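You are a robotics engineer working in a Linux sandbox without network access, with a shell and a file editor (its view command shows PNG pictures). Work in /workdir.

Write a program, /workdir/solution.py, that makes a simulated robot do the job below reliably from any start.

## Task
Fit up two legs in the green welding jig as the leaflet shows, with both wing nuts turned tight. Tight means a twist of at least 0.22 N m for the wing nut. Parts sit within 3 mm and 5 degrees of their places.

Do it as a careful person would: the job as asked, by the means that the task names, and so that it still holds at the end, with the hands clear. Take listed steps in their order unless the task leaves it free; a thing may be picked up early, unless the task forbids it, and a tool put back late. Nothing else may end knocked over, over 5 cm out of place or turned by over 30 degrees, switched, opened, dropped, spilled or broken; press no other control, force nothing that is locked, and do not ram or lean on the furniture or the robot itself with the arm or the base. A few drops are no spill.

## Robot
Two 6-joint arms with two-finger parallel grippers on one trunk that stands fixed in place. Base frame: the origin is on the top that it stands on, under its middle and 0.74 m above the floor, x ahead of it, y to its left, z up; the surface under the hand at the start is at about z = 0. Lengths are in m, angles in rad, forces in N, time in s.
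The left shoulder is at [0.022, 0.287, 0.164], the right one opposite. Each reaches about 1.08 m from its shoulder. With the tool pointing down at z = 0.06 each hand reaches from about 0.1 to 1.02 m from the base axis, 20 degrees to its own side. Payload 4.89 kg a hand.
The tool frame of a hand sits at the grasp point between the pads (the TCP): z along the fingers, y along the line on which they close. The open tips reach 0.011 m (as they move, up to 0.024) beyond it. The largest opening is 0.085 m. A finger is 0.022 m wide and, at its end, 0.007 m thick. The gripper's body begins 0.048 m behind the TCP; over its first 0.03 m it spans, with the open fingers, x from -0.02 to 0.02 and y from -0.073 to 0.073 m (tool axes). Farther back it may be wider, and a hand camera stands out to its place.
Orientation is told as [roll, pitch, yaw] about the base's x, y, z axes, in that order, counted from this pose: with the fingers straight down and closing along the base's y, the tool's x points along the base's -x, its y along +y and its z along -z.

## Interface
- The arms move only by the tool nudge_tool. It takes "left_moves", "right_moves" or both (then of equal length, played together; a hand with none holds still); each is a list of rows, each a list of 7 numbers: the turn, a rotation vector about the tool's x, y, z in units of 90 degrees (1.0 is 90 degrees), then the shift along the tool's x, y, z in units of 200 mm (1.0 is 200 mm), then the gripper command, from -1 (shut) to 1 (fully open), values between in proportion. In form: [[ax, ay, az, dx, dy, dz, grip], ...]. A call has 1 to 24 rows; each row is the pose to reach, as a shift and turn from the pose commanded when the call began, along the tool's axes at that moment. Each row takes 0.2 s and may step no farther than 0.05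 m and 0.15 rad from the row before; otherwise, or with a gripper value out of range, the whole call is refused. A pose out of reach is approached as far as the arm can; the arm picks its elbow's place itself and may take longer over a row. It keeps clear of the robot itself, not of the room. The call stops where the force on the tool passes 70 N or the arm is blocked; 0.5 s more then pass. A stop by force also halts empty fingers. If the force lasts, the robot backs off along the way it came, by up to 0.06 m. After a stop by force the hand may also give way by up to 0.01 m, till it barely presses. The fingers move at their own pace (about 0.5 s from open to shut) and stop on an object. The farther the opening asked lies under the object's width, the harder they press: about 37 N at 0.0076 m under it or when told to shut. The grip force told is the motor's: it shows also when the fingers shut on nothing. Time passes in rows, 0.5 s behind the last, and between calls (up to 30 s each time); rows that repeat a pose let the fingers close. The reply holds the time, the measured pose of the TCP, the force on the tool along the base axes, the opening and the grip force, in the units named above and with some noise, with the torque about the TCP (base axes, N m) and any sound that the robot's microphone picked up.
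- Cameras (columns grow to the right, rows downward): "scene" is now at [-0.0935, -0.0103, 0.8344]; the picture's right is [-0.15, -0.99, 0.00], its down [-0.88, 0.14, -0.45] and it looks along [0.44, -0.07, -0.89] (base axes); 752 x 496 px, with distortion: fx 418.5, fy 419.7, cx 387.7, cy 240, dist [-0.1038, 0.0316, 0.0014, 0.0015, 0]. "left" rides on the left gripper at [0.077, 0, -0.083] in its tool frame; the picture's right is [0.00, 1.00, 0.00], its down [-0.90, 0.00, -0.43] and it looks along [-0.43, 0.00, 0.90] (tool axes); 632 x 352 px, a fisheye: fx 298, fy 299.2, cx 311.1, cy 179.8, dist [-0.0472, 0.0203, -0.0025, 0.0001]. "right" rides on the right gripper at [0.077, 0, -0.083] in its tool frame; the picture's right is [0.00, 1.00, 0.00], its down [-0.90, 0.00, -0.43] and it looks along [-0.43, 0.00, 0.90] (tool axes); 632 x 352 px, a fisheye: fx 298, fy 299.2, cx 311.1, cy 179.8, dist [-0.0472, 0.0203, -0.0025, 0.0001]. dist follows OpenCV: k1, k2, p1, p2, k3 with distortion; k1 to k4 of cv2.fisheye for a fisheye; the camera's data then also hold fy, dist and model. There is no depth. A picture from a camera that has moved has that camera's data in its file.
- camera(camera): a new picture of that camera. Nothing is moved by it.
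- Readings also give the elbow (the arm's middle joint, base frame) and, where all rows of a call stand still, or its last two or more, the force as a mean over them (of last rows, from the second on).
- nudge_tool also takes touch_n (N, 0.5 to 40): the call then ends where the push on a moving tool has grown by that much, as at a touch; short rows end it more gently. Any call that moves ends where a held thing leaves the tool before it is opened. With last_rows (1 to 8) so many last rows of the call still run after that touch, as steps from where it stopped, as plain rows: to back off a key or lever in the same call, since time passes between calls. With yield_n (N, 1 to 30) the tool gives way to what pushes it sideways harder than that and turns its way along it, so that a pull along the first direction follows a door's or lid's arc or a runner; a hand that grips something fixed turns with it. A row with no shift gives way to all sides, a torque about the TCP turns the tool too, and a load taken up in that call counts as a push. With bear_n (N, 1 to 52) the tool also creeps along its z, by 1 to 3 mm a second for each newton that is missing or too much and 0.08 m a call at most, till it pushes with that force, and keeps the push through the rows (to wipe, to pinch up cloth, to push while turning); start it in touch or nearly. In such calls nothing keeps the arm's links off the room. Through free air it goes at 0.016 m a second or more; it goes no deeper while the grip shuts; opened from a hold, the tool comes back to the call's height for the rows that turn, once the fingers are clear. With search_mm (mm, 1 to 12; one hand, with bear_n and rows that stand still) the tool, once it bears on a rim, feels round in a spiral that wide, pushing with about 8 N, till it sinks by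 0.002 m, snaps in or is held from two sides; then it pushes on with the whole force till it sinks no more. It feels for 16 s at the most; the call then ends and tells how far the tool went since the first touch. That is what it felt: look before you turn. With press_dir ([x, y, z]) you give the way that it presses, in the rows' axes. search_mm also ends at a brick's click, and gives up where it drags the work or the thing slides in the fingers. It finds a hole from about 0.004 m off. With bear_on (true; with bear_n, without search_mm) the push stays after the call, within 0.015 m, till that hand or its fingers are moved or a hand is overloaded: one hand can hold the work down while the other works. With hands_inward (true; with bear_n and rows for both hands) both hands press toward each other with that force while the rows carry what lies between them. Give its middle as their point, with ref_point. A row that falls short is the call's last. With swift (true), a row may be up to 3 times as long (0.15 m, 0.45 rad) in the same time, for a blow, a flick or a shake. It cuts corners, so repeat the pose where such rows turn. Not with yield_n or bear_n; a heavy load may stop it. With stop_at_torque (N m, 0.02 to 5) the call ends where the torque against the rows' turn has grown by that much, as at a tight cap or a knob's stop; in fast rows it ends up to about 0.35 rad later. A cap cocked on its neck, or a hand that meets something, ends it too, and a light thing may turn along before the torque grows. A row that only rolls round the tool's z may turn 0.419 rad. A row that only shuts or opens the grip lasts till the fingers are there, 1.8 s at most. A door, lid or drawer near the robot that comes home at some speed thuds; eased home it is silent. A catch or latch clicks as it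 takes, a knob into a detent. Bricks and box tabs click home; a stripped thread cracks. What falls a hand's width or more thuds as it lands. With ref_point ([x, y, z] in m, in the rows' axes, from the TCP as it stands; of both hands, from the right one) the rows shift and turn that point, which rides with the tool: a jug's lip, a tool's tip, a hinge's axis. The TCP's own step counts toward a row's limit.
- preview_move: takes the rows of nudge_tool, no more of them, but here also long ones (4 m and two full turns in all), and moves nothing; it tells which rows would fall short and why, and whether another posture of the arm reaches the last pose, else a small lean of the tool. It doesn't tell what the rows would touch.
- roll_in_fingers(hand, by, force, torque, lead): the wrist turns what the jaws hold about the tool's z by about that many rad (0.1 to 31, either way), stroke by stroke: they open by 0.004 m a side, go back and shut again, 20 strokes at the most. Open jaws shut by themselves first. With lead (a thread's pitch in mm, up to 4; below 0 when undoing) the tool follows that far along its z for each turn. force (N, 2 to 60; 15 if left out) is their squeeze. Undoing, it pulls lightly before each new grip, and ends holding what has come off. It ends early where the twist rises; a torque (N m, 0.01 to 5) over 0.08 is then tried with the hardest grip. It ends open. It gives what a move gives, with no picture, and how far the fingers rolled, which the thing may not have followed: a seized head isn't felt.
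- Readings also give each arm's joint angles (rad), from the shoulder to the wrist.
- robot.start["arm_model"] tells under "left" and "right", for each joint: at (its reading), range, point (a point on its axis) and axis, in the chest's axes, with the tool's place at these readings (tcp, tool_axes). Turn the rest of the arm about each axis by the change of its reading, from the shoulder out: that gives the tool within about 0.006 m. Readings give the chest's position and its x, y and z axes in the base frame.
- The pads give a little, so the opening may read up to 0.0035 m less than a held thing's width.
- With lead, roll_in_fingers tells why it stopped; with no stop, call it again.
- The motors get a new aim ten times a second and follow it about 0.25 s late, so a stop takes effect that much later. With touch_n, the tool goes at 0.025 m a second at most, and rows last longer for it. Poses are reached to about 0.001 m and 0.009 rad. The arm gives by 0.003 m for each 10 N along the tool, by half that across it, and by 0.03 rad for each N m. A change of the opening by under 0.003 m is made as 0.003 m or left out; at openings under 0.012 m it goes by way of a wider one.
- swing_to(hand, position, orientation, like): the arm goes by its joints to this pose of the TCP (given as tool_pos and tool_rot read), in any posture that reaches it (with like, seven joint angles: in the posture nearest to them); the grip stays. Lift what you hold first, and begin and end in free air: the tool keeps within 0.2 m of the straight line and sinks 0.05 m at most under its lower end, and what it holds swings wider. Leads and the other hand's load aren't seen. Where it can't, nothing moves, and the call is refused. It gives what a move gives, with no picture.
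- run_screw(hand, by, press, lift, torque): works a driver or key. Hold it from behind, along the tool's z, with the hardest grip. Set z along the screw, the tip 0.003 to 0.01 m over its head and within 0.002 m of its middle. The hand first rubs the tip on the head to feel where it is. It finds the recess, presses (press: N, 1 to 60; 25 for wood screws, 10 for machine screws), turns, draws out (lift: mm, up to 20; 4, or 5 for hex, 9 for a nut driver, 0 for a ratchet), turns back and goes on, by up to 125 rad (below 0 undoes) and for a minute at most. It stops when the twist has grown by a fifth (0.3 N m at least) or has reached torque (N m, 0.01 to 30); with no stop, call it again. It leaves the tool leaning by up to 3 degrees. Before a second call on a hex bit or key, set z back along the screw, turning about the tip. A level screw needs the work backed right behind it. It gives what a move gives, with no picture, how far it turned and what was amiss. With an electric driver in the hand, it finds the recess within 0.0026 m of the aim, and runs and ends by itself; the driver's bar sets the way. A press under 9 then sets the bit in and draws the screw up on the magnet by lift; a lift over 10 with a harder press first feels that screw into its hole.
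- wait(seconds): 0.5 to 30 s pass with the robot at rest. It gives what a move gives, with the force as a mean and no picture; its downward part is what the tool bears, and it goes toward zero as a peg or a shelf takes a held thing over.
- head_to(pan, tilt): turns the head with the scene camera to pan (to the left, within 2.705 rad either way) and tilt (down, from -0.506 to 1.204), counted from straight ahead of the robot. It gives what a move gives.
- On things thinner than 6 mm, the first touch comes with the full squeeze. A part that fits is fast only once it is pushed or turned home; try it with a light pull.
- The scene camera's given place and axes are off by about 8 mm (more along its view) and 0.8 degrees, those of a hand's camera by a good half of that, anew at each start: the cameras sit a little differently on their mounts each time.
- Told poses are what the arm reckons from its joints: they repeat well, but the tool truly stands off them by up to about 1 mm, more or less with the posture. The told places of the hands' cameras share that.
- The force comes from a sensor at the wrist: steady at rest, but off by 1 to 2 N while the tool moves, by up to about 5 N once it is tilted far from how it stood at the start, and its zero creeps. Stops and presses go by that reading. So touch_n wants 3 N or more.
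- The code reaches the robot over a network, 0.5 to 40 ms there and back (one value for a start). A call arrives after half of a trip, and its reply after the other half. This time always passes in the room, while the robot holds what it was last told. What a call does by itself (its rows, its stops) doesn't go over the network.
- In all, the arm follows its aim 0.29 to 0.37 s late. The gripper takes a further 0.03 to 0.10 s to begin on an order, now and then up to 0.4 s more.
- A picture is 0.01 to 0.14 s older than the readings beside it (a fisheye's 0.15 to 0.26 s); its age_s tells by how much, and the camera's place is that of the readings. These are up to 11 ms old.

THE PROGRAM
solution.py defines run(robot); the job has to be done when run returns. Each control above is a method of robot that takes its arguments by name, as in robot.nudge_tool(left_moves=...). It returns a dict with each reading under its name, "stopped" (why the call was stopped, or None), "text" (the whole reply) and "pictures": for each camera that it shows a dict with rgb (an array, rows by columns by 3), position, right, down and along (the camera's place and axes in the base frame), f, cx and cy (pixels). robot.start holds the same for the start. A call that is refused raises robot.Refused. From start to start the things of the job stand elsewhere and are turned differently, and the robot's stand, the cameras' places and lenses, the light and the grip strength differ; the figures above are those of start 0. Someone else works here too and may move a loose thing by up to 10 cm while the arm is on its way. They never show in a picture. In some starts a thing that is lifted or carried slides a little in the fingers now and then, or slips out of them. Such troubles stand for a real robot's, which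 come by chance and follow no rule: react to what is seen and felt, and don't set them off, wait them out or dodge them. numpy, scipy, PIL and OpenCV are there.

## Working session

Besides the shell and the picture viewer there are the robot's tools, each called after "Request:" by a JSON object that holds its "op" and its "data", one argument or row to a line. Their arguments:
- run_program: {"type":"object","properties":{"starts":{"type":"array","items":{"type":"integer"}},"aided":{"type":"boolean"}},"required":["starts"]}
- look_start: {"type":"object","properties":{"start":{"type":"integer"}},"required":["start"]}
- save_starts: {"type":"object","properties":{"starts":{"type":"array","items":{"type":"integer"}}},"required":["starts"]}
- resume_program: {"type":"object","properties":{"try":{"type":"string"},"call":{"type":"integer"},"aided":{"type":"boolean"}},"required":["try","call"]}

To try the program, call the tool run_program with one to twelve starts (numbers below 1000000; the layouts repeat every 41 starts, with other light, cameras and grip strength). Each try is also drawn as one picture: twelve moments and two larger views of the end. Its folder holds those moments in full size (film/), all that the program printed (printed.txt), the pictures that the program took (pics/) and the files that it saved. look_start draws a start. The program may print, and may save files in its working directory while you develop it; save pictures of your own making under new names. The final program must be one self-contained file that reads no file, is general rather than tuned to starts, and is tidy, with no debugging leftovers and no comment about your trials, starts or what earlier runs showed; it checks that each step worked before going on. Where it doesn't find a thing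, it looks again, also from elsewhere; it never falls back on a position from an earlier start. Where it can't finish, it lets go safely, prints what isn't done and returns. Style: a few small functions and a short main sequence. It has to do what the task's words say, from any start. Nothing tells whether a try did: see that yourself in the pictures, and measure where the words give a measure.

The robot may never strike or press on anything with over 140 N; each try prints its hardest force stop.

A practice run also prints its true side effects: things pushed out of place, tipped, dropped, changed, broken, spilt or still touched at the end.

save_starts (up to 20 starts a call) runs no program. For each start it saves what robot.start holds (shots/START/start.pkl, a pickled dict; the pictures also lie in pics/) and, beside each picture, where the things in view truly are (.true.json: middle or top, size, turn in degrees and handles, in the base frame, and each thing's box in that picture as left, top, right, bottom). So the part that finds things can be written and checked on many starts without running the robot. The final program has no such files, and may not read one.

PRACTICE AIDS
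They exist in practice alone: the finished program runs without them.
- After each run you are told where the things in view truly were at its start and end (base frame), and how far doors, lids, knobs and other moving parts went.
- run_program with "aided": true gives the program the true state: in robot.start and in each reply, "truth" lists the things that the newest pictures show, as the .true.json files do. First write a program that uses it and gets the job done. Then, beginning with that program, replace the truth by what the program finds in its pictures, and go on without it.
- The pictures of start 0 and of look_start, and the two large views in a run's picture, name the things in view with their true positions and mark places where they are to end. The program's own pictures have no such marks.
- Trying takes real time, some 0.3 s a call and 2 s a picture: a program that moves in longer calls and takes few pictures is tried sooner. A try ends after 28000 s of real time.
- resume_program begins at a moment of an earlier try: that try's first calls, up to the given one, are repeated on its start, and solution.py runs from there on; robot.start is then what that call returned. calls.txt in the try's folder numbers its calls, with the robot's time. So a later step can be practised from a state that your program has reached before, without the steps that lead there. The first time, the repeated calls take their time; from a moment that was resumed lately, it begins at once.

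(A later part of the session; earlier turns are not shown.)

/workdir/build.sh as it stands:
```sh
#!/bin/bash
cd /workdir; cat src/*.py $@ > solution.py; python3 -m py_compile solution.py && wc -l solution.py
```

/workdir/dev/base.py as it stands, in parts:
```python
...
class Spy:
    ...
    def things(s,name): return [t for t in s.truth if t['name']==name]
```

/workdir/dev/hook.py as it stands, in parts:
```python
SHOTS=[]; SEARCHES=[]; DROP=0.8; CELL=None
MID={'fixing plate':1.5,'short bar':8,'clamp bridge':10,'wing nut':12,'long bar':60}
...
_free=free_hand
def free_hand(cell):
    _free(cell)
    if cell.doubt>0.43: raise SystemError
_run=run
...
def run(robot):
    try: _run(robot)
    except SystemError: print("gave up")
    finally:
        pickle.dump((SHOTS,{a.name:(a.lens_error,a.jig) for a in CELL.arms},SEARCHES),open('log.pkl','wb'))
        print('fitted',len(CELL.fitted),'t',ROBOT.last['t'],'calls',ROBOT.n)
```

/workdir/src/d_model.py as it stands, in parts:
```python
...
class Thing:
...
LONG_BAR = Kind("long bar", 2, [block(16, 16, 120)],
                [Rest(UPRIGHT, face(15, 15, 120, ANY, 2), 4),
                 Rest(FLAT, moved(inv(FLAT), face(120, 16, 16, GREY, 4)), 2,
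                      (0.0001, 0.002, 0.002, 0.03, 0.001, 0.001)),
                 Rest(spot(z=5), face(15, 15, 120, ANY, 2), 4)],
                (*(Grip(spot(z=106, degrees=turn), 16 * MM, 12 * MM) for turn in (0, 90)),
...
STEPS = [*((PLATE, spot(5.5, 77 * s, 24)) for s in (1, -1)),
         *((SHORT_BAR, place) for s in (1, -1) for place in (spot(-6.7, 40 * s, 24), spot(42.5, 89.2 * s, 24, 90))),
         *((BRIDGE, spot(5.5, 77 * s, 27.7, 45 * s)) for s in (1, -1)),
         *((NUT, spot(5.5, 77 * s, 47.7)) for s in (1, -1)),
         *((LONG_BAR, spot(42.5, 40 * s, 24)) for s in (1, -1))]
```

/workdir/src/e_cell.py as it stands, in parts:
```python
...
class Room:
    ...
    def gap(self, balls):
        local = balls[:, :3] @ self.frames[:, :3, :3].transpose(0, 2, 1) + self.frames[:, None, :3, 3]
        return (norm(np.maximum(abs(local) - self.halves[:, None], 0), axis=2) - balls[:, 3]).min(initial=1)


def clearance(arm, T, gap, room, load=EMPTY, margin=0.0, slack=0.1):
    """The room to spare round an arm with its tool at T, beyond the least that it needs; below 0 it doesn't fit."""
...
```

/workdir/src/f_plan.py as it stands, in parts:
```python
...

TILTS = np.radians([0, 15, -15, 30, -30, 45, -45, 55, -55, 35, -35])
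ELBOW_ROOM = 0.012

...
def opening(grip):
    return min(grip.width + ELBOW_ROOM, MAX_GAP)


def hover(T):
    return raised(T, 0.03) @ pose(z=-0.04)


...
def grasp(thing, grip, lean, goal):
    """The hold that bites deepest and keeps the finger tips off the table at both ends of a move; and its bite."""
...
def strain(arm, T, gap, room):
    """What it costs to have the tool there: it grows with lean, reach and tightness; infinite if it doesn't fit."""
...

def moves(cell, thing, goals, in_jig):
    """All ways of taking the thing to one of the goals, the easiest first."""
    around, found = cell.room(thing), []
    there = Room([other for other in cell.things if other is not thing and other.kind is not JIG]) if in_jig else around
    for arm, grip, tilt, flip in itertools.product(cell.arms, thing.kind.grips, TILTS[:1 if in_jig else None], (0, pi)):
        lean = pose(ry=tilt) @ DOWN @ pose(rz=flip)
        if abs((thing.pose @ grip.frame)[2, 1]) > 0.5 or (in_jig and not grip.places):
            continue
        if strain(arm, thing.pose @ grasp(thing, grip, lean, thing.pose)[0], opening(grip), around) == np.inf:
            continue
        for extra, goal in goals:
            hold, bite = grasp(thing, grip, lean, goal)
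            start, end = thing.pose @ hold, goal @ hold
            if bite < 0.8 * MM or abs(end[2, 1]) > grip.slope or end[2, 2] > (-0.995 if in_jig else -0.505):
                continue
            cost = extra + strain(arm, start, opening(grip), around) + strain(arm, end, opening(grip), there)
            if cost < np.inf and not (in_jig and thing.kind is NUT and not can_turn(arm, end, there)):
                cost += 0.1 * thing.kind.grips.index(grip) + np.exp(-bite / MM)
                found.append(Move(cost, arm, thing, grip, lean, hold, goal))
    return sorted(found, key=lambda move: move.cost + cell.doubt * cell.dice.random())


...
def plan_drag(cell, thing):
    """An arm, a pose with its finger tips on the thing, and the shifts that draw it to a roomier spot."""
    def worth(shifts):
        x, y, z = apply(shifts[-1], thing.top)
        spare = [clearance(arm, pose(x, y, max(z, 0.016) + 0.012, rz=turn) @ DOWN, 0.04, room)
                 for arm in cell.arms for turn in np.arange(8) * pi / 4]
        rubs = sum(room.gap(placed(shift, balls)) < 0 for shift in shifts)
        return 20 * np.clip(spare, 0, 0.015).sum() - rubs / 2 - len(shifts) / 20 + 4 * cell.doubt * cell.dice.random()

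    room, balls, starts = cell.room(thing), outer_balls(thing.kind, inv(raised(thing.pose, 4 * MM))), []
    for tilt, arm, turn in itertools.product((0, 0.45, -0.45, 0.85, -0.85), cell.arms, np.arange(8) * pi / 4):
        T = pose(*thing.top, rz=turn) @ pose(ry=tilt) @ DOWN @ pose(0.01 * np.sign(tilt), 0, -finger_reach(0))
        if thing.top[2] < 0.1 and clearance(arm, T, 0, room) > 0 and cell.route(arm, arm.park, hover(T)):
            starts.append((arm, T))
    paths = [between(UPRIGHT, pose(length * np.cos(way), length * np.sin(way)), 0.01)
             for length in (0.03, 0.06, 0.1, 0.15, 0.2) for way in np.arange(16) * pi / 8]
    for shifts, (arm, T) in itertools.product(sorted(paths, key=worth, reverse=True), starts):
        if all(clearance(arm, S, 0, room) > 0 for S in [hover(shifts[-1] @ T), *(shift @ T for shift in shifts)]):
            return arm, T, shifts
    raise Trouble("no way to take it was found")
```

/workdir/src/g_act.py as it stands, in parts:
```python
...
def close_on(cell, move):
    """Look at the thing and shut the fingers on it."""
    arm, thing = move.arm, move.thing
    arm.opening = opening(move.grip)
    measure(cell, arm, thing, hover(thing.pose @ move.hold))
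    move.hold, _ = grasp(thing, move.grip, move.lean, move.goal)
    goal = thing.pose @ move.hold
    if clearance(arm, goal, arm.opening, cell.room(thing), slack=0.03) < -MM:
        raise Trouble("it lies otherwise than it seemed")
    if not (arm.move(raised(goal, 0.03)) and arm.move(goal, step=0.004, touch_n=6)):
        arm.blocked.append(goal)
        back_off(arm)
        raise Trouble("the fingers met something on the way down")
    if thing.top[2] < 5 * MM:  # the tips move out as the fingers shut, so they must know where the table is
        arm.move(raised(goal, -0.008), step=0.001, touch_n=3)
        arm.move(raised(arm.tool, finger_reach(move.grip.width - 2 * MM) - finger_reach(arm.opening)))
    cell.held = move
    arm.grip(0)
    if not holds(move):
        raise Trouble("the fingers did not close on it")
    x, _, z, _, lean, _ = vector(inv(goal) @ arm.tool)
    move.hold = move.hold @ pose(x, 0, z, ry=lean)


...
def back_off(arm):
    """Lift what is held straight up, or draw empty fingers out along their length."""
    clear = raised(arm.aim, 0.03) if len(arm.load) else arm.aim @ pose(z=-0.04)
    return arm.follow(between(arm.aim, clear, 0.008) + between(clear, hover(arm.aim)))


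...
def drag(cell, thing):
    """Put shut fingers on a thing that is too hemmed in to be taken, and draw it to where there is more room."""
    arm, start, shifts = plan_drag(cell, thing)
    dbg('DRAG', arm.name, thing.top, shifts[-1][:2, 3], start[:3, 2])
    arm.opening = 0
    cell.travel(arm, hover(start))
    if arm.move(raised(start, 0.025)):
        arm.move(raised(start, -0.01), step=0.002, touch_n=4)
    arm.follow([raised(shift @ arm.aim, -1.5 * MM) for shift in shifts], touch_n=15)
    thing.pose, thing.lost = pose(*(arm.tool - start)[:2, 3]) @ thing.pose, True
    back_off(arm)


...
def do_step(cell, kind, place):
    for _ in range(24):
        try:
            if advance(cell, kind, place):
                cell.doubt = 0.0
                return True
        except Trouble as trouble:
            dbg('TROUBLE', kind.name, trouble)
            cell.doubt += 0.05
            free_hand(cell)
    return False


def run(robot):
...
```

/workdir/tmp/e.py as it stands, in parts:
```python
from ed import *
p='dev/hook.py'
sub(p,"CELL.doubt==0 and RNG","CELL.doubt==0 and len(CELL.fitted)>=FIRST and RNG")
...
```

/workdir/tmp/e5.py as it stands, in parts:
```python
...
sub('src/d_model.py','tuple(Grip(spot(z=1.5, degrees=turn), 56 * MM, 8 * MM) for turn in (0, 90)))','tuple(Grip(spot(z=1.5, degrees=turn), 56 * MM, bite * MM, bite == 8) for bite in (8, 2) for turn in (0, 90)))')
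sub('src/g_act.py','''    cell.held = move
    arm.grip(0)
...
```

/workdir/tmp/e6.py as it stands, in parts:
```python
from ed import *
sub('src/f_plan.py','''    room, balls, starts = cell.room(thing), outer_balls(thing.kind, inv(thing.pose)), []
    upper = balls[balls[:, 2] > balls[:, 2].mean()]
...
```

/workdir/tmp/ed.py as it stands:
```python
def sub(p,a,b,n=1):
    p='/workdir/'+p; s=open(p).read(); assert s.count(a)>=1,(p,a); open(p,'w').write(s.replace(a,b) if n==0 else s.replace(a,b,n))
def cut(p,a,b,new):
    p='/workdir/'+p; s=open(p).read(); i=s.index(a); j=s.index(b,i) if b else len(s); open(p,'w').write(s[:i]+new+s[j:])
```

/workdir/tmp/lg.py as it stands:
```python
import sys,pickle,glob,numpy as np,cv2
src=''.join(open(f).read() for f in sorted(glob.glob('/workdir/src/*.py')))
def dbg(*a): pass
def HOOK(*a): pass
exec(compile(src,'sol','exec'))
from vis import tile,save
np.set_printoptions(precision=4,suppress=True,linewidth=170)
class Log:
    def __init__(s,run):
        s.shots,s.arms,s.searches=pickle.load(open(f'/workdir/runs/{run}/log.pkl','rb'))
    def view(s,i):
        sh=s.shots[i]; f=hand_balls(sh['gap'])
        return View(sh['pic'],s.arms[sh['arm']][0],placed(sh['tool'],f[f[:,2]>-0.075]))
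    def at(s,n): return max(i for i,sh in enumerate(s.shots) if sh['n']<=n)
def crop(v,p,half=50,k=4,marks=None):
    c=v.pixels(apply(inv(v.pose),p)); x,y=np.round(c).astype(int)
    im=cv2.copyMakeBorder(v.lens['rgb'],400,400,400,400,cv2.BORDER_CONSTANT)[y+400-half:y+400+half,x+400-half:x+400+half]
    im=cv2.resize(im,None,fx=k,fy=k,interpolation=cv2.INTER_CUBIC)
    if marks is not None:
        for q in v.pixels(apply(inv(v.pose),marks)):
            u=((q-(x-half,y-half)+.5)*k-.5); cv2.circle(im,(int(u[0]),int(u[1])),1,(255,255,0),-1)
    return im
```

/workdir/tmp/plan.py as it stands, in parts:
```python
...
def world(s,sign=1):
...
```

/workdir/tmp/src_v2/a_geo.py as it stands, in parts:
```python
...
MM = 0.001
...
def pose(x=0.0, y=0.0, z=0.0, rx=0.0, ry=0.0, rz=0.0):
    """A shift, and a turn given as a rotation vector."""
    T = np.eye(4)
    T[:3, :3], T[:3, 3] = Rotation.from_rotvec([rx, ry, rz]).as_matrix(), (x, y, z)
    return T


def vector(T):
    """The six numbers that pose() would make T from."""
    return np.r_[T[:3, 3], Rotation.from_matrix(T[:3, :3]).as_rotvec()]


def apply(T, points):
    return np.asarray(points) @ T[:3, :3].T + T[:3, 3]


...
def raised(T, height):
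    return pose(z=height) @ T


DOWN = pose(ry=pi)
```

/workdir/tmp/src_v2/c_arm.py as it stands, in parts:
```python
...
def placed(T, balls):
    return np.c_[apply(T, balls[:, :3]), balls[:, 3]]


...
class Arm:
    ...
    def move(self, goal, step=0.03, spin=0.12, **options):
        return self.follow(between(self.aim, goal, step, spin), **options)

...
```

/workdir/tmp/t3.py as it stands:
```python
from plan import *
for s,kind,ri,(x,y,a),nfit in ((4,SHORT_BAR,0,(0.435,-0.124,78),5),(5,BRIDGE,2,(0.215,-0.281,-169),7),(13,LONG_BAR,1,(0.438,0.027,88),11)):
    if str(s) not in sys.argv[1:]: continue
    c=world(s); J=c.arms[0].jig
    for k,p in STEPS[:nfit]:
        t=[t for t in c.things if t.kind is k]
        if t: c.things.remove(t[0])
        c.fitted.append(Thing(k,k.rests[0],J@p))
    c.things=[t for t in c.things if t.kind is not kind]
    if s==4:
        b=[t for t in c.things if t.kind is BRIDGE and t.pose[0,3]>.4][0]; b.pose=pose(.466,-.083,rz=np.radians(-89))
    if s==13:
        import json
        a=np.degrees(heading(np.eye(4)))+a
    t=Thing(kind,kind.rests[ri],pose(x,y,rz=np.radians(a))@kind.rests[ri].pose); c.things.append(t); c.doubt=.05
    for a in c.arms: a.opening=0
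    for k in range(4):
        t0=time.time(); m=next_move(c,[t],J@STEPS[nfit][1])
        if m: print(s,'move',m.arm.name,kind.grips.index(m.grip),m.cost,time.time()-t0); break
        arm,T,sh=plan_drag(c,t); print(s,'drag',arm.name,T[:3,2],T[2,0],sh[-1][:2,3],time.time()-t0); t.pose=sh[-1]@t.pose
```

View /workdir/tmp/v1.png

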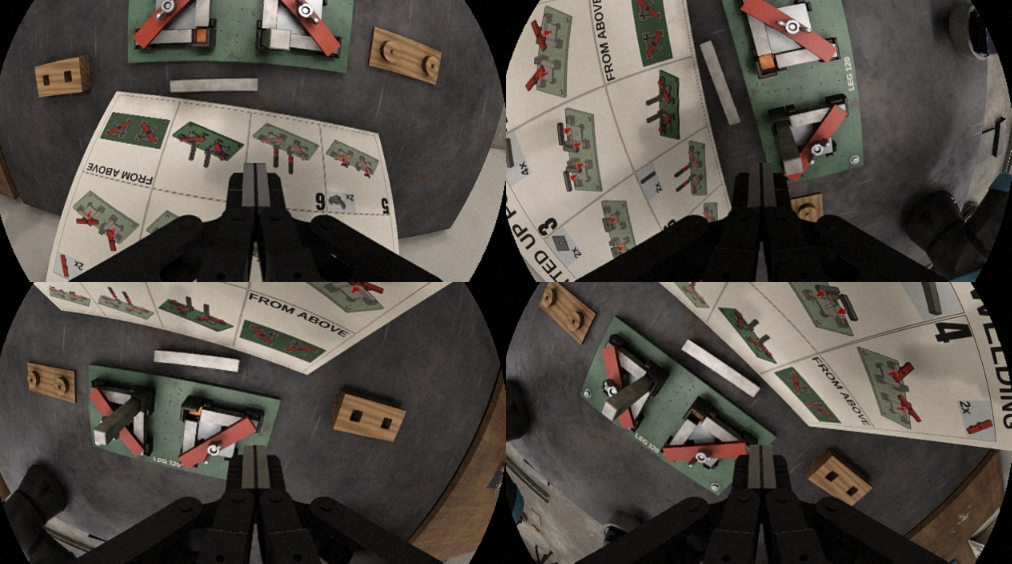

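```bash
cd /workdir/tmp; cat > e7.py <<'E'
from ed import *
sub('src/f_plan.py','TILTS = np.radians([0, 15, -15, 30, -30, 45, -45, 55, -55, 35, -35])\n','''LEANS = [pose(rx=sideways) @ pose(ry=np.radians(tilt)) @ DOWN @ pose(rz=flip)
         for sideways, tilts in ((0, (0, 15, -15, 30, -30, 35, -35, 45, -45, 55, -55)),
                                 (0.29, (0, 30, -30)), (-0.29, (0, 30, -30))) for tilt in tilts for flip in (0, pi)]
''')
sub('src/f_plan.py','''    for arm, grip, tilt, flip in itertools.product(cell.arms, thing.kind.grips, TILTS[:1 if in_jig else None], (0, pi)):
        lean = pose(ry=tilt) @ DOWN @ pose(rz=flip)
''','''    for arm, grip, lean in itertools.product(cell.arms, thing.kind.grips, LEANS[:2 if in_jig else None]):
''')
sub('src/f_plan.py','cost += 0.1 * thing.kind.grips.index(grip) + np.exp(-bite / MM)','cost += 0.1 * thing.kind.grips.index(grip) + np.exp(-bite / MM) + 4 * abs(lean[2, 1])')
sub('src/g_act.py','''    if arm.move(raised(start, 0.025)):
        arm.move(raised(start, -0.01), step=0.002, touch_n=4)
''','''    if arm.move(raised(start, 0.015), step=0.005, touch_n=6):
        arm.move(raised(start, -0.01), step=0.002, touch_n=4)
''')
sub('src/g_act.py','''    back_off(arm)


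def lower_into''','''    cell.doubt += 0.05
    back_off(arm)


def lower_into''')
sub('dev/hook.py','DROP=0.8','DROP=0')
sub('dev/hook.py','''    _free(cell)
''','''    _free(cell); STATES.append((ROBOT.n,[(t.kind.name,t.rest in t.kind.rests and t.kind.rests.index(t.rest),t.pose,t.lost,t in cell.fitted) for t in cell.things+cell.fitted]))
''')
sub('dev/hook.py','SHOTS=[];','SHOTS=[]; STATES=[];')
sub('dev/hook.py',"        print('fitted'","        pickle.dump(STATES,open('states.pkl','wb'))\n        print('fitted'")
E
python3 e7.py; (python3 t3.py 4 13 > o1.txt 2>&1 & python3 plan.py n 6 7 13 > o2.txt 2>&1; wait); cat o1.txt o2.txt; cd ..; ./build.sh dev/base.py dev/hook.py
```

```text
4 drag left [ 0.  0. -1.] -1.2246467991473532e-16 [-0.   -0.03] 1.4797682762145996
4 move right 0 3.476715913195185 0.4600038528442383
13 drag left [ 0.  0. -1.] -1.2246467991473532e-16 [-0.   -0.03] 0.748673677444458
13 drag left [ 0.  0. -1.] -1.2246467991473532e-16 [0.   0.03] 0.8706135749816895
13 drag left [ 0.  0. -1.] -1.2246467991473532e-16 [-0.   -0.03] 0.7442896366119385
13 drag left [ 0.  0. -1.] -1.2246467991473532e-16 [0.   0.03] 0.867619514465332
6 l l r <lg0 15 c0.6>l <lg1 30 c0.9>l <lg1 45 c1.3>l l r <rg1 0 c1.3><rg1 55 c1.1>r <rg1 0 c1.5><rg1 55 c1.0>r r r 42
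7 l l <lg0 15 c0.4>l <lg1 30 c0.6>l <lg3 30 c0.9>l <lg1 55 c1.8>l l <rg0 15 c0.4>r <rg1 15 c1.5><rg1 55 c1.0>r <rg2 35 c2.6><rg1 55 c1.0>r r r 37
13 l l l <lg0 15 c0.5>l <lg3 15 c0.8>l <lg3 35 c1.2>l l l <rg1 30 c1.7><rg1 55 c1.1>r <rg2 30 c2.0><rg1 55 c1.0>r r r 33
1220 solution.py
```

```bash
cd /workdir/tmp; cat > t4.py <<'E'
from plan import *
c=world(13); J=c.arms[0].jig
for k,p in STEPS[:11]:
    t=[t for t in c.things if t.kind is k]
    if t: c.things.remove(t[0])
    c.fitted.append(Thing(k,k.rests[0],J@p))
c.things=[t for t in c.things if t.kind is not LONG_BAR]
kind=LONG_BAR
print([(t.kind.name,vector(t.pose)) for t in c.things],vector(J))
t=Thing(kind,kind.rests[1],pose(.438,.027,rz=np.radians(88))@kind.rests[1].pose); c.things.append(t)
room=c.room(t)
for g in (0,2,3):
  for i,lean in enumerate(LEANS):
    if abs(lean[2,1])>0.1 or i<2:
        h,b=grasp(t,kind.grips[g],lean,t.pose); T=t.pose@h
        cl=[max(clearance(a,X,0.028,room) for a in c.arms) for X in (T,hover(T))]
        if min(cl)>-0.004: print(g,T[:3,2].round(2),T[:3,0].round(1),round(b*1000,1),np.round(cl,4))
E
python3 t4.py
```

```text
[('jig', array([0.338, 0.05 , 0.   , 0.   , 0.   , 0.   ])), ('post block', array([ 0.425 , -0.248 ,  0.    ,  0.    ,  0.    , -1.5533])), ('leaflet', array([ 0.4571,  0.074 ,  0.    ,  0.    ,  0.    , -0.0524])), ('plate stand', array([ 0.369 ,  0.318 ,  0.    , -0.    , -0.    , -1.6057]))] [0.338 0.05  0.    0.    0.    0.   ]
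```

```bash
cd /workdir/tmp; cat > e8.py <<'E'
from ed import *
sub('src/f_plan.py','''def moves(cell''','''def pinches(cell, thing, room, leans):
    """Each (arm, grip, lean) that has room at the thing."""
    for arm, grip, lean in itertools.product(cell.arms, thing.kind.grips, leans):
        if abs((thing.pose @ grip.frame)[2, 1]) < 0.5:
            hold, bite = grasp(thing, grip, lean, thing.pose)
            if bite > 0.8 * MM and strain(arm, thing.pose @ hold, opening(grip), room) < np.inf:
                yield arm, grip, lean


def moves(cell''')
cut('src/f_plan.py','    for arm, grip, lean in itertools.product(cell.arms, thing.kind.grips, LEANS[:2','            hold, bite = grasp(thing, grip, lean, goal)','''    for arm, grip, lean in pinches(cell, thing, around, LEANS[:2] if in_jig else LEANS):
        for extra, goal in goals if grip.places or not in_jig else []:
''')
cut('src/f_plan.py','        x, y, z = apply(shifts[-1], thing.top)','\n    room, balls, starts','''        there = replace(thing, pose=shifts[-1] @ thing.pose)
        choice = len(list(itertools.islice(pinches(cell, there, room, LEANS), 16)))
        rubs = sum(room.gap(placed(shift, balls)) < 0 for shift in shifts)
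        return choice ** 0.5 - rubs / 2 - len(shifts) / 20 + 4 * cell.doubt * cell.dice.random()
''')
E
python3 e8.py; (python3 t3.py 4 13 > o1.txt 2>&1 & python3 t3.py 5 > o2.txt 2>&1; wait); cat o1.txt o2.txt
```

```text
4 drag left [ 0.  0. -1.] -1.2246467991473532e-16 [0.   0.15] 7.804916858673096
4 move left 3 2.424178167945942 2.333272933959961
13 drag left [ 0.  0. -1.] -1.2246467991473532e-16 [-0.   -0.15] 6.88033390045166
13 move right 3 1.7501483329568177 7.874603748321533
5 drag right [-0.435   0.     -0.9004] 0.4349655341112301 [ 0.0212 -0.0212] 6.62751841545105
5 move right 0 1.4561556868314578 6.00684380531311
```

```bash
cd /workdir; ./build.sh dev/base.py dev/hook.py
```

```text
1224 solution.py
```

Request:
{"op": "run_program", "data": {
  "starts": [14,15,17,18,19,20,21,22,23,24,25,26],
  "aided": true
}}

```text
start 14: the simulator could not run this start; take another

start 15: the simulator could not run this start; take another

start 17: the simulator could not run this start; take another

start 18: the simulator could not run this start; take another

start 19: the program ran to its end; ended at 1891 s after 773 calls; force stops 0; side effects: none; picture: runs/023_start19/film.png
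truly, at the start (base frame, m): fixing plate middle [0.382, 0.297, 0.02], turned -100.0 degrees; short bar middle [0.17, 0.278, 0.008], turned -121.0 degrees; short bar middle [0.244, 0.346, 0.008], turned -85.0 degrees; long bar middle [0.413, -0.271, 0.065], turned -57.0 degrees; clamp bridge middle [0.291, -0.443, 0.01], turned 87.0 degrees; fixing plate middle [0.366, 0.209, 0.02], turned -100.0 degrees; short bar middle [0.272, 0.239, 0.008], turned -94.0 degrees; short bar middle [0.17, 0.196, 0.008], turned -103.0 degrees; long bar middle [0.445, -0.321, 0.065], turned -57.0 degrees; clamp bridge middle [0.222, -0.027, 0.01], turned 85.0 degrees; wing nut middle [0.285, -0.27, 0.009], turned -49.0 degrees; wing nut middle [0.181, -0.153, 0.009], turned -21.0 degrees; post block middle [0.429, -0.296, 0.014], turned -57.0 degrees; leaflet middle [0.558, 0.091, 0.133], turned -92.0 degrees; plate stand middle [0.374, 0.253, 0.012], turned -100.0 degrees
truly, at the end (base frame, m): fixing plate middle [0.343, 0.077, 0.026], turned -90.0 degrees; short bar middle [0.331, -0.04, 0.032], turned -90.0 degrees; short bar middle [0.38, -0.089, 0.032], turned 0.0 degrees; long bar middle [0.38, 0.04, 0.084], turned -180.0 degrees; clamp bridge middle [0.342, -0.077, 0.038], turned -45.0 degrees; fixing plate middle [0.344, -0.077, 0.026], turned -90.0 degrees; short bar middle [0.33, 0.04, 0.032], turned -90.0 degrees; short bar middle [0.38, 0.089, 0.032], turned -180.0 degrees; long bar middle [0.38, -0.04, 0.084], turned 0.0 degrees; clamp bridge middle [0.343, 0.077, 0.038], turned -135.0 degrees; wing nut middle [0.343, -0.077, 0.06], turned -51.0 degrees; wing nut middle [0.343, 0.077, 0.06], turned -173.0 degrees; post block middle [0.429, -0.296, 0.014],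 turned -57.0 degrees; plate stand middle [0.374, 0.253, 0.012], turned -100.0 degrees
fitted 12 t 1891.3 calls 773

start 20: the program ran to its end; ended at 1412 s after 582 calls; force stops 0; side effects: none; picture: runs/023_start20/film.png
truly, at the start (base frame, m): fixing plate middle [0.399, 0.321, 0.02], turned -86.0 degrees; short bar middle [0.22, 0.385, 0.008], turned -73.0 degrees; short bar middle [0.263, 0.305, 0.008], turned -85.0 degrees; long bar middle [0.297, -0.266, 0.065], turned -59.0 degrees; clamp bridge middle [0.181, 0.078, 0.01], turned -72.0 degrees; fixing plate middle [0.405, 0.232, 0.02], turned -86.0 degrees; short bar middle [0.282, 0.254, 0.008], turned -90.0 degrees; short bar middle [0.217, 0.212, 0.008], turned -86.0 degrees; long bar middle [0.329, -0.318, 0.065], turned -59.0 degrees; clamp bridge middle [0.176, -0.232, 0.01], turned -20.0 degrees; wing nut middle [0.104, -0.075, 0.009], turned 99.0 degrees; wing nut middle [0.487, -0.177, 0.009], turned 76.0 degrees; leaflet middle [0.566, 0.137, 0.133], turned -91.0 degrees; plate stand middle [0.402, 0.277, 0.012], turned -86.0 degrees; post block middle [0.313, -0.292, 0.014], turned -59.0 degrees
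truly, at the end (base frame, m): fixing plate middle [0.343, 0.077, 0.026], turned -90.0 degrees; short bar middle [0.38, -0.089, 0.032], turned 0.0 degrees; short bar middle [0.331, -0.04, 0.032], turned 90.0 degrees; long bar middle [0.38, 0.04, 0.084], turned -180.0 degrees; clamp bridge middle [0.343, 0.078, 0.038], turned -135.0 degrees; fixing plate middle [0.343, -0.076, 0.026], turned -90.0 degrees; short bar middle [0.331, 0.04, 0.032], turned 90.0 degrees; short bar middle [0.38, 0.089, 0.032], turned 0.0 degrees; long bar middle [0.38, -0.04, 0.084], turned 0.0 degrees; clamp bridge middle [0.343, -0.078, 0.038], turned 135.0 degrees; wing nut middle [0.343, -0.077, 0.06], turned 106.0 degrees; wing nut middle [0.343, 0.077, 0.06], turned -174.0 degrees; post block middle [0.313, -0.292, 0.014], turned -59.0 degrees; plate stand middle [0.402, 0.277, 0.012], turned -86.0 degrees
fitted 12 t 1412.4 calls 582

start 21: the program ran to its end; ended at 1697 s after 670 calls; force stops 0; side effects: none; picture: runs/023_start21/film.png
truly, at the start (base frame, m): fixing plate middle [0.371, 0.265, 0.02], turned -86.0 degrees; short bar middle [0.143, 0.316, 0.008], turned -108.0 degrees; short bar middle [0.271, 0.254, 0.008], turned -108.0 degrees; long bar middle [0.439, -0.317, 0.065], turned -57.0 degrees; fixing plate middle [0.377, 0.175, 0.02], turned -86.0 degrees; short bar middle [0.141, 0.132, 0.008], turned -129.0 degrees; short bar middle [0.26, 0.142, 0.008], turned -70.0 degrees; long bar middle [0.472, -0.367, 0.065], turned -57.0 degrees; clamp bridge middle [0.153, -0.031, 0.01], turned 60.0 degrees; wing nut middle [0.145, -0.145, 0.009], turned -170.0 degrees; wing nut middle [0.159, -0.267, 0.009], turned -104.0 degrees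; leaflet middle [0.582, 0.041, 0.133], turned -78.0 degrees; post block middle [0.456, -0.342, 0.014], turned -57.0 degrees; plate stand middle [0.374, 0.22, 0.012], turned -86.0 degrees
truly, at the end (base frame, m): fixing plate middle [0.343, 0.027, 0.026], turned -90.0 degrees; short bar middle [0.38, -0.14, 0.032], turned -180.0 degrees; short bar middle [0.331, -0.09, 0.032], turned -90.0 degrees; long bar middle [0.38, -0.01, 0.084], turned 180.0 degrees; clamp bridge middle [0.343, 0.026, 0.038], turned 45.0 degrees; fixing plate middle [0.343, -0.128, 0.026], turned -90.0 degrees; short bar middle [0.33, -0.01, 0.032], turned 90.0 degrees; short bar middle [0.38, 0.039, 0.032], turned -42.0 degrees; long bar middle [0.38, -0.09, 0.084], turned 0.0 degrees; clamp bridge middle [0.344, -0.127, 0.038], turned -45.0 degrees; wing nut middle [0.343, 0.027, 0.06], turned 89.0 degrees; wing nut middle [0.343, -0.127, 0.06], turned -84.0 degrees; post block middle [0.456, -0.342, 0.014], turned -57.0 degrees; plate stand middle [0.374, 0.22, 0.012], turned -86.0 degrees
fitted 12 t 1696.9 calls 670

start 22: the program ran to its end; ended at 1421 s after 574 calls; force stops 0; side effects: none; picture: runs/023_start22/film.png
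truly, at the start (base frame, m): fixing plate middle [0.383, 0.26, 0.02], turned -87.0 degrees; short bar middle [0.198, 0.288, 0.008], turned -116.0 degrees; short bar middle [0.358, 0.097, 0.008], turned -102.0 degrees; long bar middle [0.461, -0.324, 0.065], turned -111.0 degrees; clamp bridge middle [0.147, -0.15, 0.01], turned 64.0 degrees; fixing plate middle [0.388, 0.171, 0.02], turned -87.0 degrees; short bar middle [0.211, 0.149, 0.008], turned -96.0 degrees; short bar middle [0.176, 0.076, 0.008], turned -55.0 degrees; long bar middle [0.439, -0.38, 0.065], turned -111.0 degrees; clamp bridge middle [0.26, -0.571, 0.01], turned 106.0 degrees; wing nut middle [0.44, -0.463, 0.009], turned -130.0 degrees; wing nut middle [0.475, -0.232, 0.009], turned 53.0 degrees; leaflet middle [0.624, 0.008, 0.133], turned -86.0 degrees; post block middle [0.45, -0.352, 0.014], turned -111.0 degrees; plate stand middle [0.385, 0.215, 0.012], turned -87.0 degrees
truly, at the end (base frame, m): fixing plate middle [0.344, -0.023, 0.026], turned -90.0 degrees; short bar middle [0.38, -0.189, 0.032], turned -180.0 degrees; short bar middle [0.33, -0.141, 0.032], turned 89.0 degrees; long bar middle [0.38, -0.14, 0.084], turned 180.0 degrees; clamp bridge middle [0.343, -0.023, 0.038], turned 45.0 degrees; fixing plate middle [0.343, -0.177, 0.026], turned -90.0 degrees; short bar middle [0.331, -0.06, 0.032], turned 90.0 degrees; short bar middle [0.38, -0.011, 0.032], turned 180.0 degrees; long bar middle [0.38, -0.06, 0.084], turned -90.0 degrees; clamp bridge middle [0.343, -0.176, 0.038], turned -45.0 degrees; wing nut middle [0.343, -0.023, 0.06], turned 131.0 degrees; wing nut middle [0.343, -0.177, 0.06], turned 97.0 degrees; post block middle [0.45, -0.352, 0.014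], turned -111.0 degrees; plate stand middle [0.385, 0.215, 0.012], turned -87.0 degrees
fitted 12 t 1420.9 calls 574

start 23: the program did not end by itself; ended at 386 s after 204 calls; force stops 0; side effects: fu arm0 is still touched; picture: runs/023_start23/film.png
truly, at the start (base frame, m): fixing plate middle [0.372, 0.323, 0.02], turned -88.0 degrees; short bar middle [0.156, 0.286, 0.008], turned -105.0 degrees; short bar middle [0.173, 0.184, 0.008], turned -110.0 degrees; long bar middle [0.457, -0.3, 0.065], turned -78.0 degrees; clamp bridge middle [0.095, -0.161, 0.01], turned 145.0 degrees; fixing plate middle [0.375, 0.233, 0.02], turned -88.0 degrees; short bar middle [0.162, 0.092, 0.008], turned -60.0 degrees; short bar middle [0.331, 0.157, 0.008], turned -102.0 degrees; long bar middle [0.469, -0.359, 0.065], turned -78.0 degrees; clamp bridge middle [0.353, -0.453, 0.01], turned -179.0 degrees; wing nut middle [0.29, -0.268, 0.009], turned -65.0 degrees; wing nut middle [0.238, -0.326, 0.009], turned -152.0 degrees; leaflet middle [0.576, 0.01, 0.133], turned -99.0 degrees; post block middle [0.463, -0.33, 0.014], turned -78.0 degrees; plate stand middle [0.374, 0.278, 0.012], turned -88.0 degrees
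truly, at the end (base frame, m): fixing plate middle [0.343, 0.027, 0.026], turned -90.0 degrees; short bar middle [0.183, 0.279, 0.066], turned -105.0 degrees; short bar middle [0.38, 0.039, 0.032], turned 180.0 degrees; long bar middle [0.457, -0.3, 0.065], turned -78.0 degrees; clamp bridge middle [0.095, -0.161, 0.01], turned 145.0 degrees; fixing plate middle [0.343, -0.127, 0.026], turned -90.0 degrees; short bar middle [0.331, -0.01, 0.032], turned -90.0 degrees; short bar middle [0.321, 0.12, 0.008], turned 97.0 degrees; long bar middle [0.469, -0.359, 0.065], turned -78.0 degrees; clamp bridge middle [0.353, -0.453, 0.01], turned -179.0 degrees; wing nut middle [0.29, -0.268, 0.009], turned -65.0 degrees; wing nut middle [0.238, -0.326, 0.009], turned -152.0 degrees; plate stand middle [0.374, 0.278, 0.012], turned -88.0 degrees; post block middle [0.463, -0.33, 0.014], turned -78.0 degrees

start 24: the program ran to its end; ended at 1562 s after 619 calls; force stops 0; side effects: none; picture: runs/023_start24/film.png
truly, at the start (base frame, m): fixing plate middle [0.383, 0.311, 0.02], turned -101.0 degrees; short bar middle [0.162, 0.309, 0.008], turned -106.0 degrees; short bar middle [0.153, 0.229, 0.008], turned -61.0 degrees; long bar middle [0.466, -0.267, 0.065], turned -84.0 degrees; clamp bridge middle [0.239, -0.367, 0.01], turned 159.0 degrees; fixing plate middle [0.366, 0.222, 0.02], turned -101.0 degrees; short bar middle [0.255, 0.211, 0.008], turned -80.0 degrees; short bar middle [0.17, 0.054, 0.008], turned -70.0 degrees; long bar middle [0.473, -0.326, 0.065], turned -84.0 degrees; clamp bridge middle [0.206, -0.081, 0.01], turned 139.0 degrees; wing nut middle [0.34, -0.351, 0.009], turned 83.0 degrees; wing nut middle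 [0.218, -0.438, 0.009], turned 51.0 degrees; post block middle [0.469, -0.296, 0.014], turned -84.0 degrees; leaflet middle [0.548, 0.056, 0.133], turned -87.0 degrees; plate stand middle [0.375, 0.267, 0.012], turned -101.0 degrees
truly, at the end (base frame, m): fixing plate middle [0.343, 0.027, 0.026], turned -90.0 degrees; short bar middle [0.38, -0.14, 0.032], turned -180.0 degrees; short bar middle [0.331, -0.09, 0.032], turned 90.0 degrees; long bar middle [0.38, -0.09, 0.084], turned 0.0 degrees; clamp bridge middle [0.342, -0.126, 0.038], turned -45.0 degrees; fixing plate middle [0.343, -0.128, 0.026], turned 0.0 degrees; short bar middle [0.38, 0.039, 0.032], turned 0.0 degrees; short bar middle [0.331, -0.01, 0.032], turned 90.0 degrees; long bar middle [0.38, -0.01, 0.084], turned 180.0 degrees; clamp bridge middle [0.343, 0.026, 0.038], turned 45.0 degrees; wing nut middle [0.343, -0.127, 0.06], turned 83.0 degrees; wing nut middle [0.343, 0.027, 0.06], turned 99.0 degrees; post block middle [0.469, -0.296, 0.014], turned -84.0 degrees; plate stand middle [0.375, 0.267, 0.012], turned -101.0 degrees
fitted 12 t 1562.3 calls 619

start 25: the program ran to its end; ended at 1425 s after 595 calls; force stops 0; side effects: none; picture: runs/023_start25/film.png
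truly, at the start (base frame, m): fixing plate middle [0.435, 0.234, 0.02], turned -64.0 degrees; short bar middle [0.325, 0.309, 0.008], turned -117.0 degrees; short bar middle [0.188, 0.269, 0.008], turned -75.0 degrees; long bar middle [0.339, -0.291, 0.065], turned -98.0 degrees; clamp bridge middle [0.217, -0.296, 0.01], turned -99.0 degrees; fixing plate middle [0.474, 0.153, 0.02], turned -64.0 degrees; short bar middle [0.22, 0.204, 0.008], turned -80.0 degrees; short bar middle [0.276, 0.15, 0.008], turned -104.0 degrees; long bar middle [0.331, -0.351, 0.065], turned -98.0 degrees; clamp bridge middle [0.468, -0.185, 0.01], turned -39.0 degrees; wing nut middle [0.134, -0.205, 0.009], turned 79.0 degrees; wing nut middle [0.235, -0.177, 0.009], turned -122.0 degrees; leaflet middle [0.655, -0.139, 0.133], turned -92.0 degrees; plate stand middle [0.455, 0.193, 0.012], turned -64.0 degrees; post block middle [0.335, -0.321, 0.014], turned -98.0 degrees
truly, at the end (base frame, m): fixing plate middle [0.343, 0.027, 0.026], turned -90.0 degrees; short bar middle [0.331, -0.01, 0.032], turned 90.0 degrees; short bar middle [0.38, -0.14, 0.032], turned 0.0 degrees; long bar middle [0.38, -0.09, 0.084], turned 90.0 degrees; clamp bridge middle [0.343, -0.126, 0.038], turned 135.0 degrees; fixing plate middle [0.343, -0.127, 0.026], turned 0.0 degrees; short bar middle [0.331, -0.09, 0.032], turned 90.0 degrees; short bar middle [0.38, 0.039, 0.032], turned 0.0 degrees; long bar middle [0.38, -0.01, 0.084], turned -90.0 degrees; clamp bridge middle [0.343, 0.028, 0.038], turned 45.0 degrees; wing nut middle [0.343, 0.027, 0.06], turned 97.0 degrees; wing nut middle [0.343, -0.127, 0.06], turned 127.0 degrees; post block middle [0.334, -0.321, 0.014], turned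 -97.0 degrees
fitted 12 t 1424.9 calls 595

start 26: the program ran to its end; ended at 1535 s after 626 calls; force stops 0; side effects: none; picture: runs/023_start26/film.png
truly, at the start (base frame, m): fixing plate middle [0.414, 0.365, 0.02], turned -82.0 degrees; short bar middle [0.368, 0.463, 0.008], turned -71.0 degrees; short bar middle [0.216, 0.37, 0.008], turned -75.0 degrees; long bar middle [0.483, -0.205, 0.065], turned -85.0 degrees; clamp bridge middle [0.305, -0.189, 0.01], turned -9.0 degrees; fixing plate middle [0.426, 0.276, 0.02], turned -82.0 degrees; short bar middle [0.159, 0.172, 0.008], turned -121.0 degrees; short bar middle [0.268, 0.239, 0.008], turned -93.0 degrees; long bar middle [0.487, -0.265, 0.065], turned -85.0 degrees; clamp bridge middle [0.432, -0.38, 0.01], turned -115.0 degrees; wing nut middle [0.232, 0.034, 0.009], turned -109.0 degrees; wing nut middle [0.218, -0.302, 0.009], turned 35.0 degrees; post block middle [0.485, -0.235, 0.014], turned -85.0 degrees; leaflet middle [0.589, 0.071, 0.133], turned -92.0 degrees; plate stand middle [0.42, 0.32, 0.012], turned -82.0 degrees
truly, at the end (base frame, m): fixing plate middle [0.343, 0.127, 0.026], turned -90.0 degrees; short bar middle [0.331, 0.09, 0.032], turned 90.0 degrees; short bar middle [0.38, -0.039, 0.032], turned 0.0 degrees; long bar middle [0.38, 0.009, 0.084], turned -180.0 degrees; clamp bridge middle [0.342, 0.127, 0.038], turned -135.0 degrees; fixing plate middle [0.343, -0.027, 0.026], turned -90.0 degrees; short bar middle [0.38, 0.139, 0.032], turned 180.0 degrees; short bar middle [0.331, 0.01, 0.032], turned -90.0 degrees; long bar middle [0.38, 0.09, 0.084], turned 180.0 degrees; clamp bridge middle [0.342, -0.027, 0.038], turned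 -45.0 degrees; wing nut middle [0.343, 0.127, 0.06], turned 102.0 degrees; wing nut middle [0.343, -0.027, 0.06], turned -96.0 degrees; plate stand middle [0.42, 0.32, 0.012], turned -82.0 degrees; post block middle [0.485, -0.235, 0.014], turned -85.0 degrees
fitted 12 t 1535.1 calls 626
```

```bash
cd /workdir; ls runs | tail -15; ls runs/023_start23; tail -30 runs/023_start23/printed.txt; tail -15 runs/023_start23/calls.txt; tail -20 runs/023_start23/dev.txt
```

```text
022_start5
022_start6
022_start7
023_start14
023_start15
023_start17
023_start18
023_start19
023_start20
023_start21
023_start22
023_start23
023_start24
023_start25
023_start26
calls.txt
dev.txt
film
film.png
pics
printed.txt
solution.py
190 360.9 s camera
191 362.4 s nudge_tool
192 363.4 s wait
193 363.4 s camera
194 371.4 s nudge_tool
195 372.7 s nudge_tool
196 373.7 s wait
197 373.7 s camera
198 377.9 s nudge_tool
199 378.9 s wait
200 378.9 s camera
201 380.0 s nudge_tool
202 382.3 s nudge_tool
203 383.6 s nudge_tool
204 385.5 s nudge_tool
#189 t360.8 wait l 0 {'seconds': 0.5} [0.3314, 0.0874, 0.1495] [0.003, 0.0, 1.571] F [0.1, -0.5, 0.0] T [0.09, -0.01, -0.03] gap 0.0204 0.0
#190 camera {'camera': 'left'}
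#191 t362.4 nudge l 4  [0.3803, 0.0385, 0.1203] [0.005, -0.002, 1.569] F [-0.4, -0.4, 0.5] T [0.08, -0.07, -0.02] gap 0.0204 0.1
#192 t363.4 wait l 0 {'seconds': 0.5} [0.3803, 0.0385, 0.1202] [0.003, 0.0, 1.571] F [-0.7, 0.4, 0.7] T [-0.03, -0.12, -0.02] gap 0.0204 0.1
#193 camera {'camera': 'left'}
MEASURE short bar 0.97 0.94 [  0.1  -0.3  -0.2 -18.1  12.3   0.8]
TRUTH placed [-0.7  0.8  0. ] 180.0 90 [0.024, 0.04]
MOVE short bar left 0 1.05 [ 0.1568  0.2854 -0.    ] [0.36 0.48 0.  ] [-0.68  0.19 -0.71]
#194 t371.4 nudge l 24  [0.24, 0.2509, 0.1256] [0.0, 0.0, -0.883] F [-0.4, -0.4, 0.6] T [0.08, -0.07, -0.01] gap 0.0283 0.1
#195 t372.7 nudge l 3  [0.2253, 0.2664, 0.1255] [-0.002, 0.0, -1.053] F [0.1, -0.7, 0.4] T [0.11, 0.01, 0.0] gap 0.0283 0.1
#196 t373.7 wait l 0 {'seconds': 0.5} [0.2255, 0.2664, 0.1255] [0.0, 0.0, -1.053] F [0.5, -0.5, 0.9] T [0.1, 0.06, 0.0] gap 0.0283 0.1
#197 camera {'camera': 'left'}
#198 t377.9 nudge l 17  [0.1952, 0.2752, 0.085] [-0.002, 0.793, -0.272] F [0.4, 0.4, -0.2] T [0.0, 0.06, 0.03] gap 0.0283 0.1
#199 t378.9 wait l 0 {'seconds': 0.5} [0.1954, 0.2753, 0.0851] [-0.002, 0.787, -0.272] F [0.5, 0.3, 0.5] T [-0.01, 0.02, 0.02] gap 0.0283 0.0
#200 camera {'camera': 'left'}
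MEASURE short bar 0.92 0.99 [ 0.5 -0.4  0.   0.   0.   4.3]
#201 t380.0 nudge l 2  [0.1678, 0.2833, 0.0562] [0.0, 0.783, -0.263] F [1.6, 1.2, 0.3] T [-0.1, 0.15, 0.14] gap 0.0283 0.1
#202 t382.3 nudge l 8 {'touch_n': 6} [0.168, 0.2832, 0.0262] [0.0, 0.783, -0.263] F [1.1, 0.4, -0.6] T [0.01, 0.15, 0.04] gap 0.0283 0.1
#203 t383.6 nudge l 2  [0.1681, 0.2833, 0.0261] [0.0, 0.783, -0.263] F [1.0, 0.9, 0.5] T [-0.08, 0.01, 0.09] gap 0.016 26.9
#204 t385.5 nudge l 6  [0.1948, 0.2758, 0.0846] [0.0, 0.783, -0.263] F [0.1, 0.2, -1.7] T [0.01, 0.0, -0.02] gap 0.016 26.8
```

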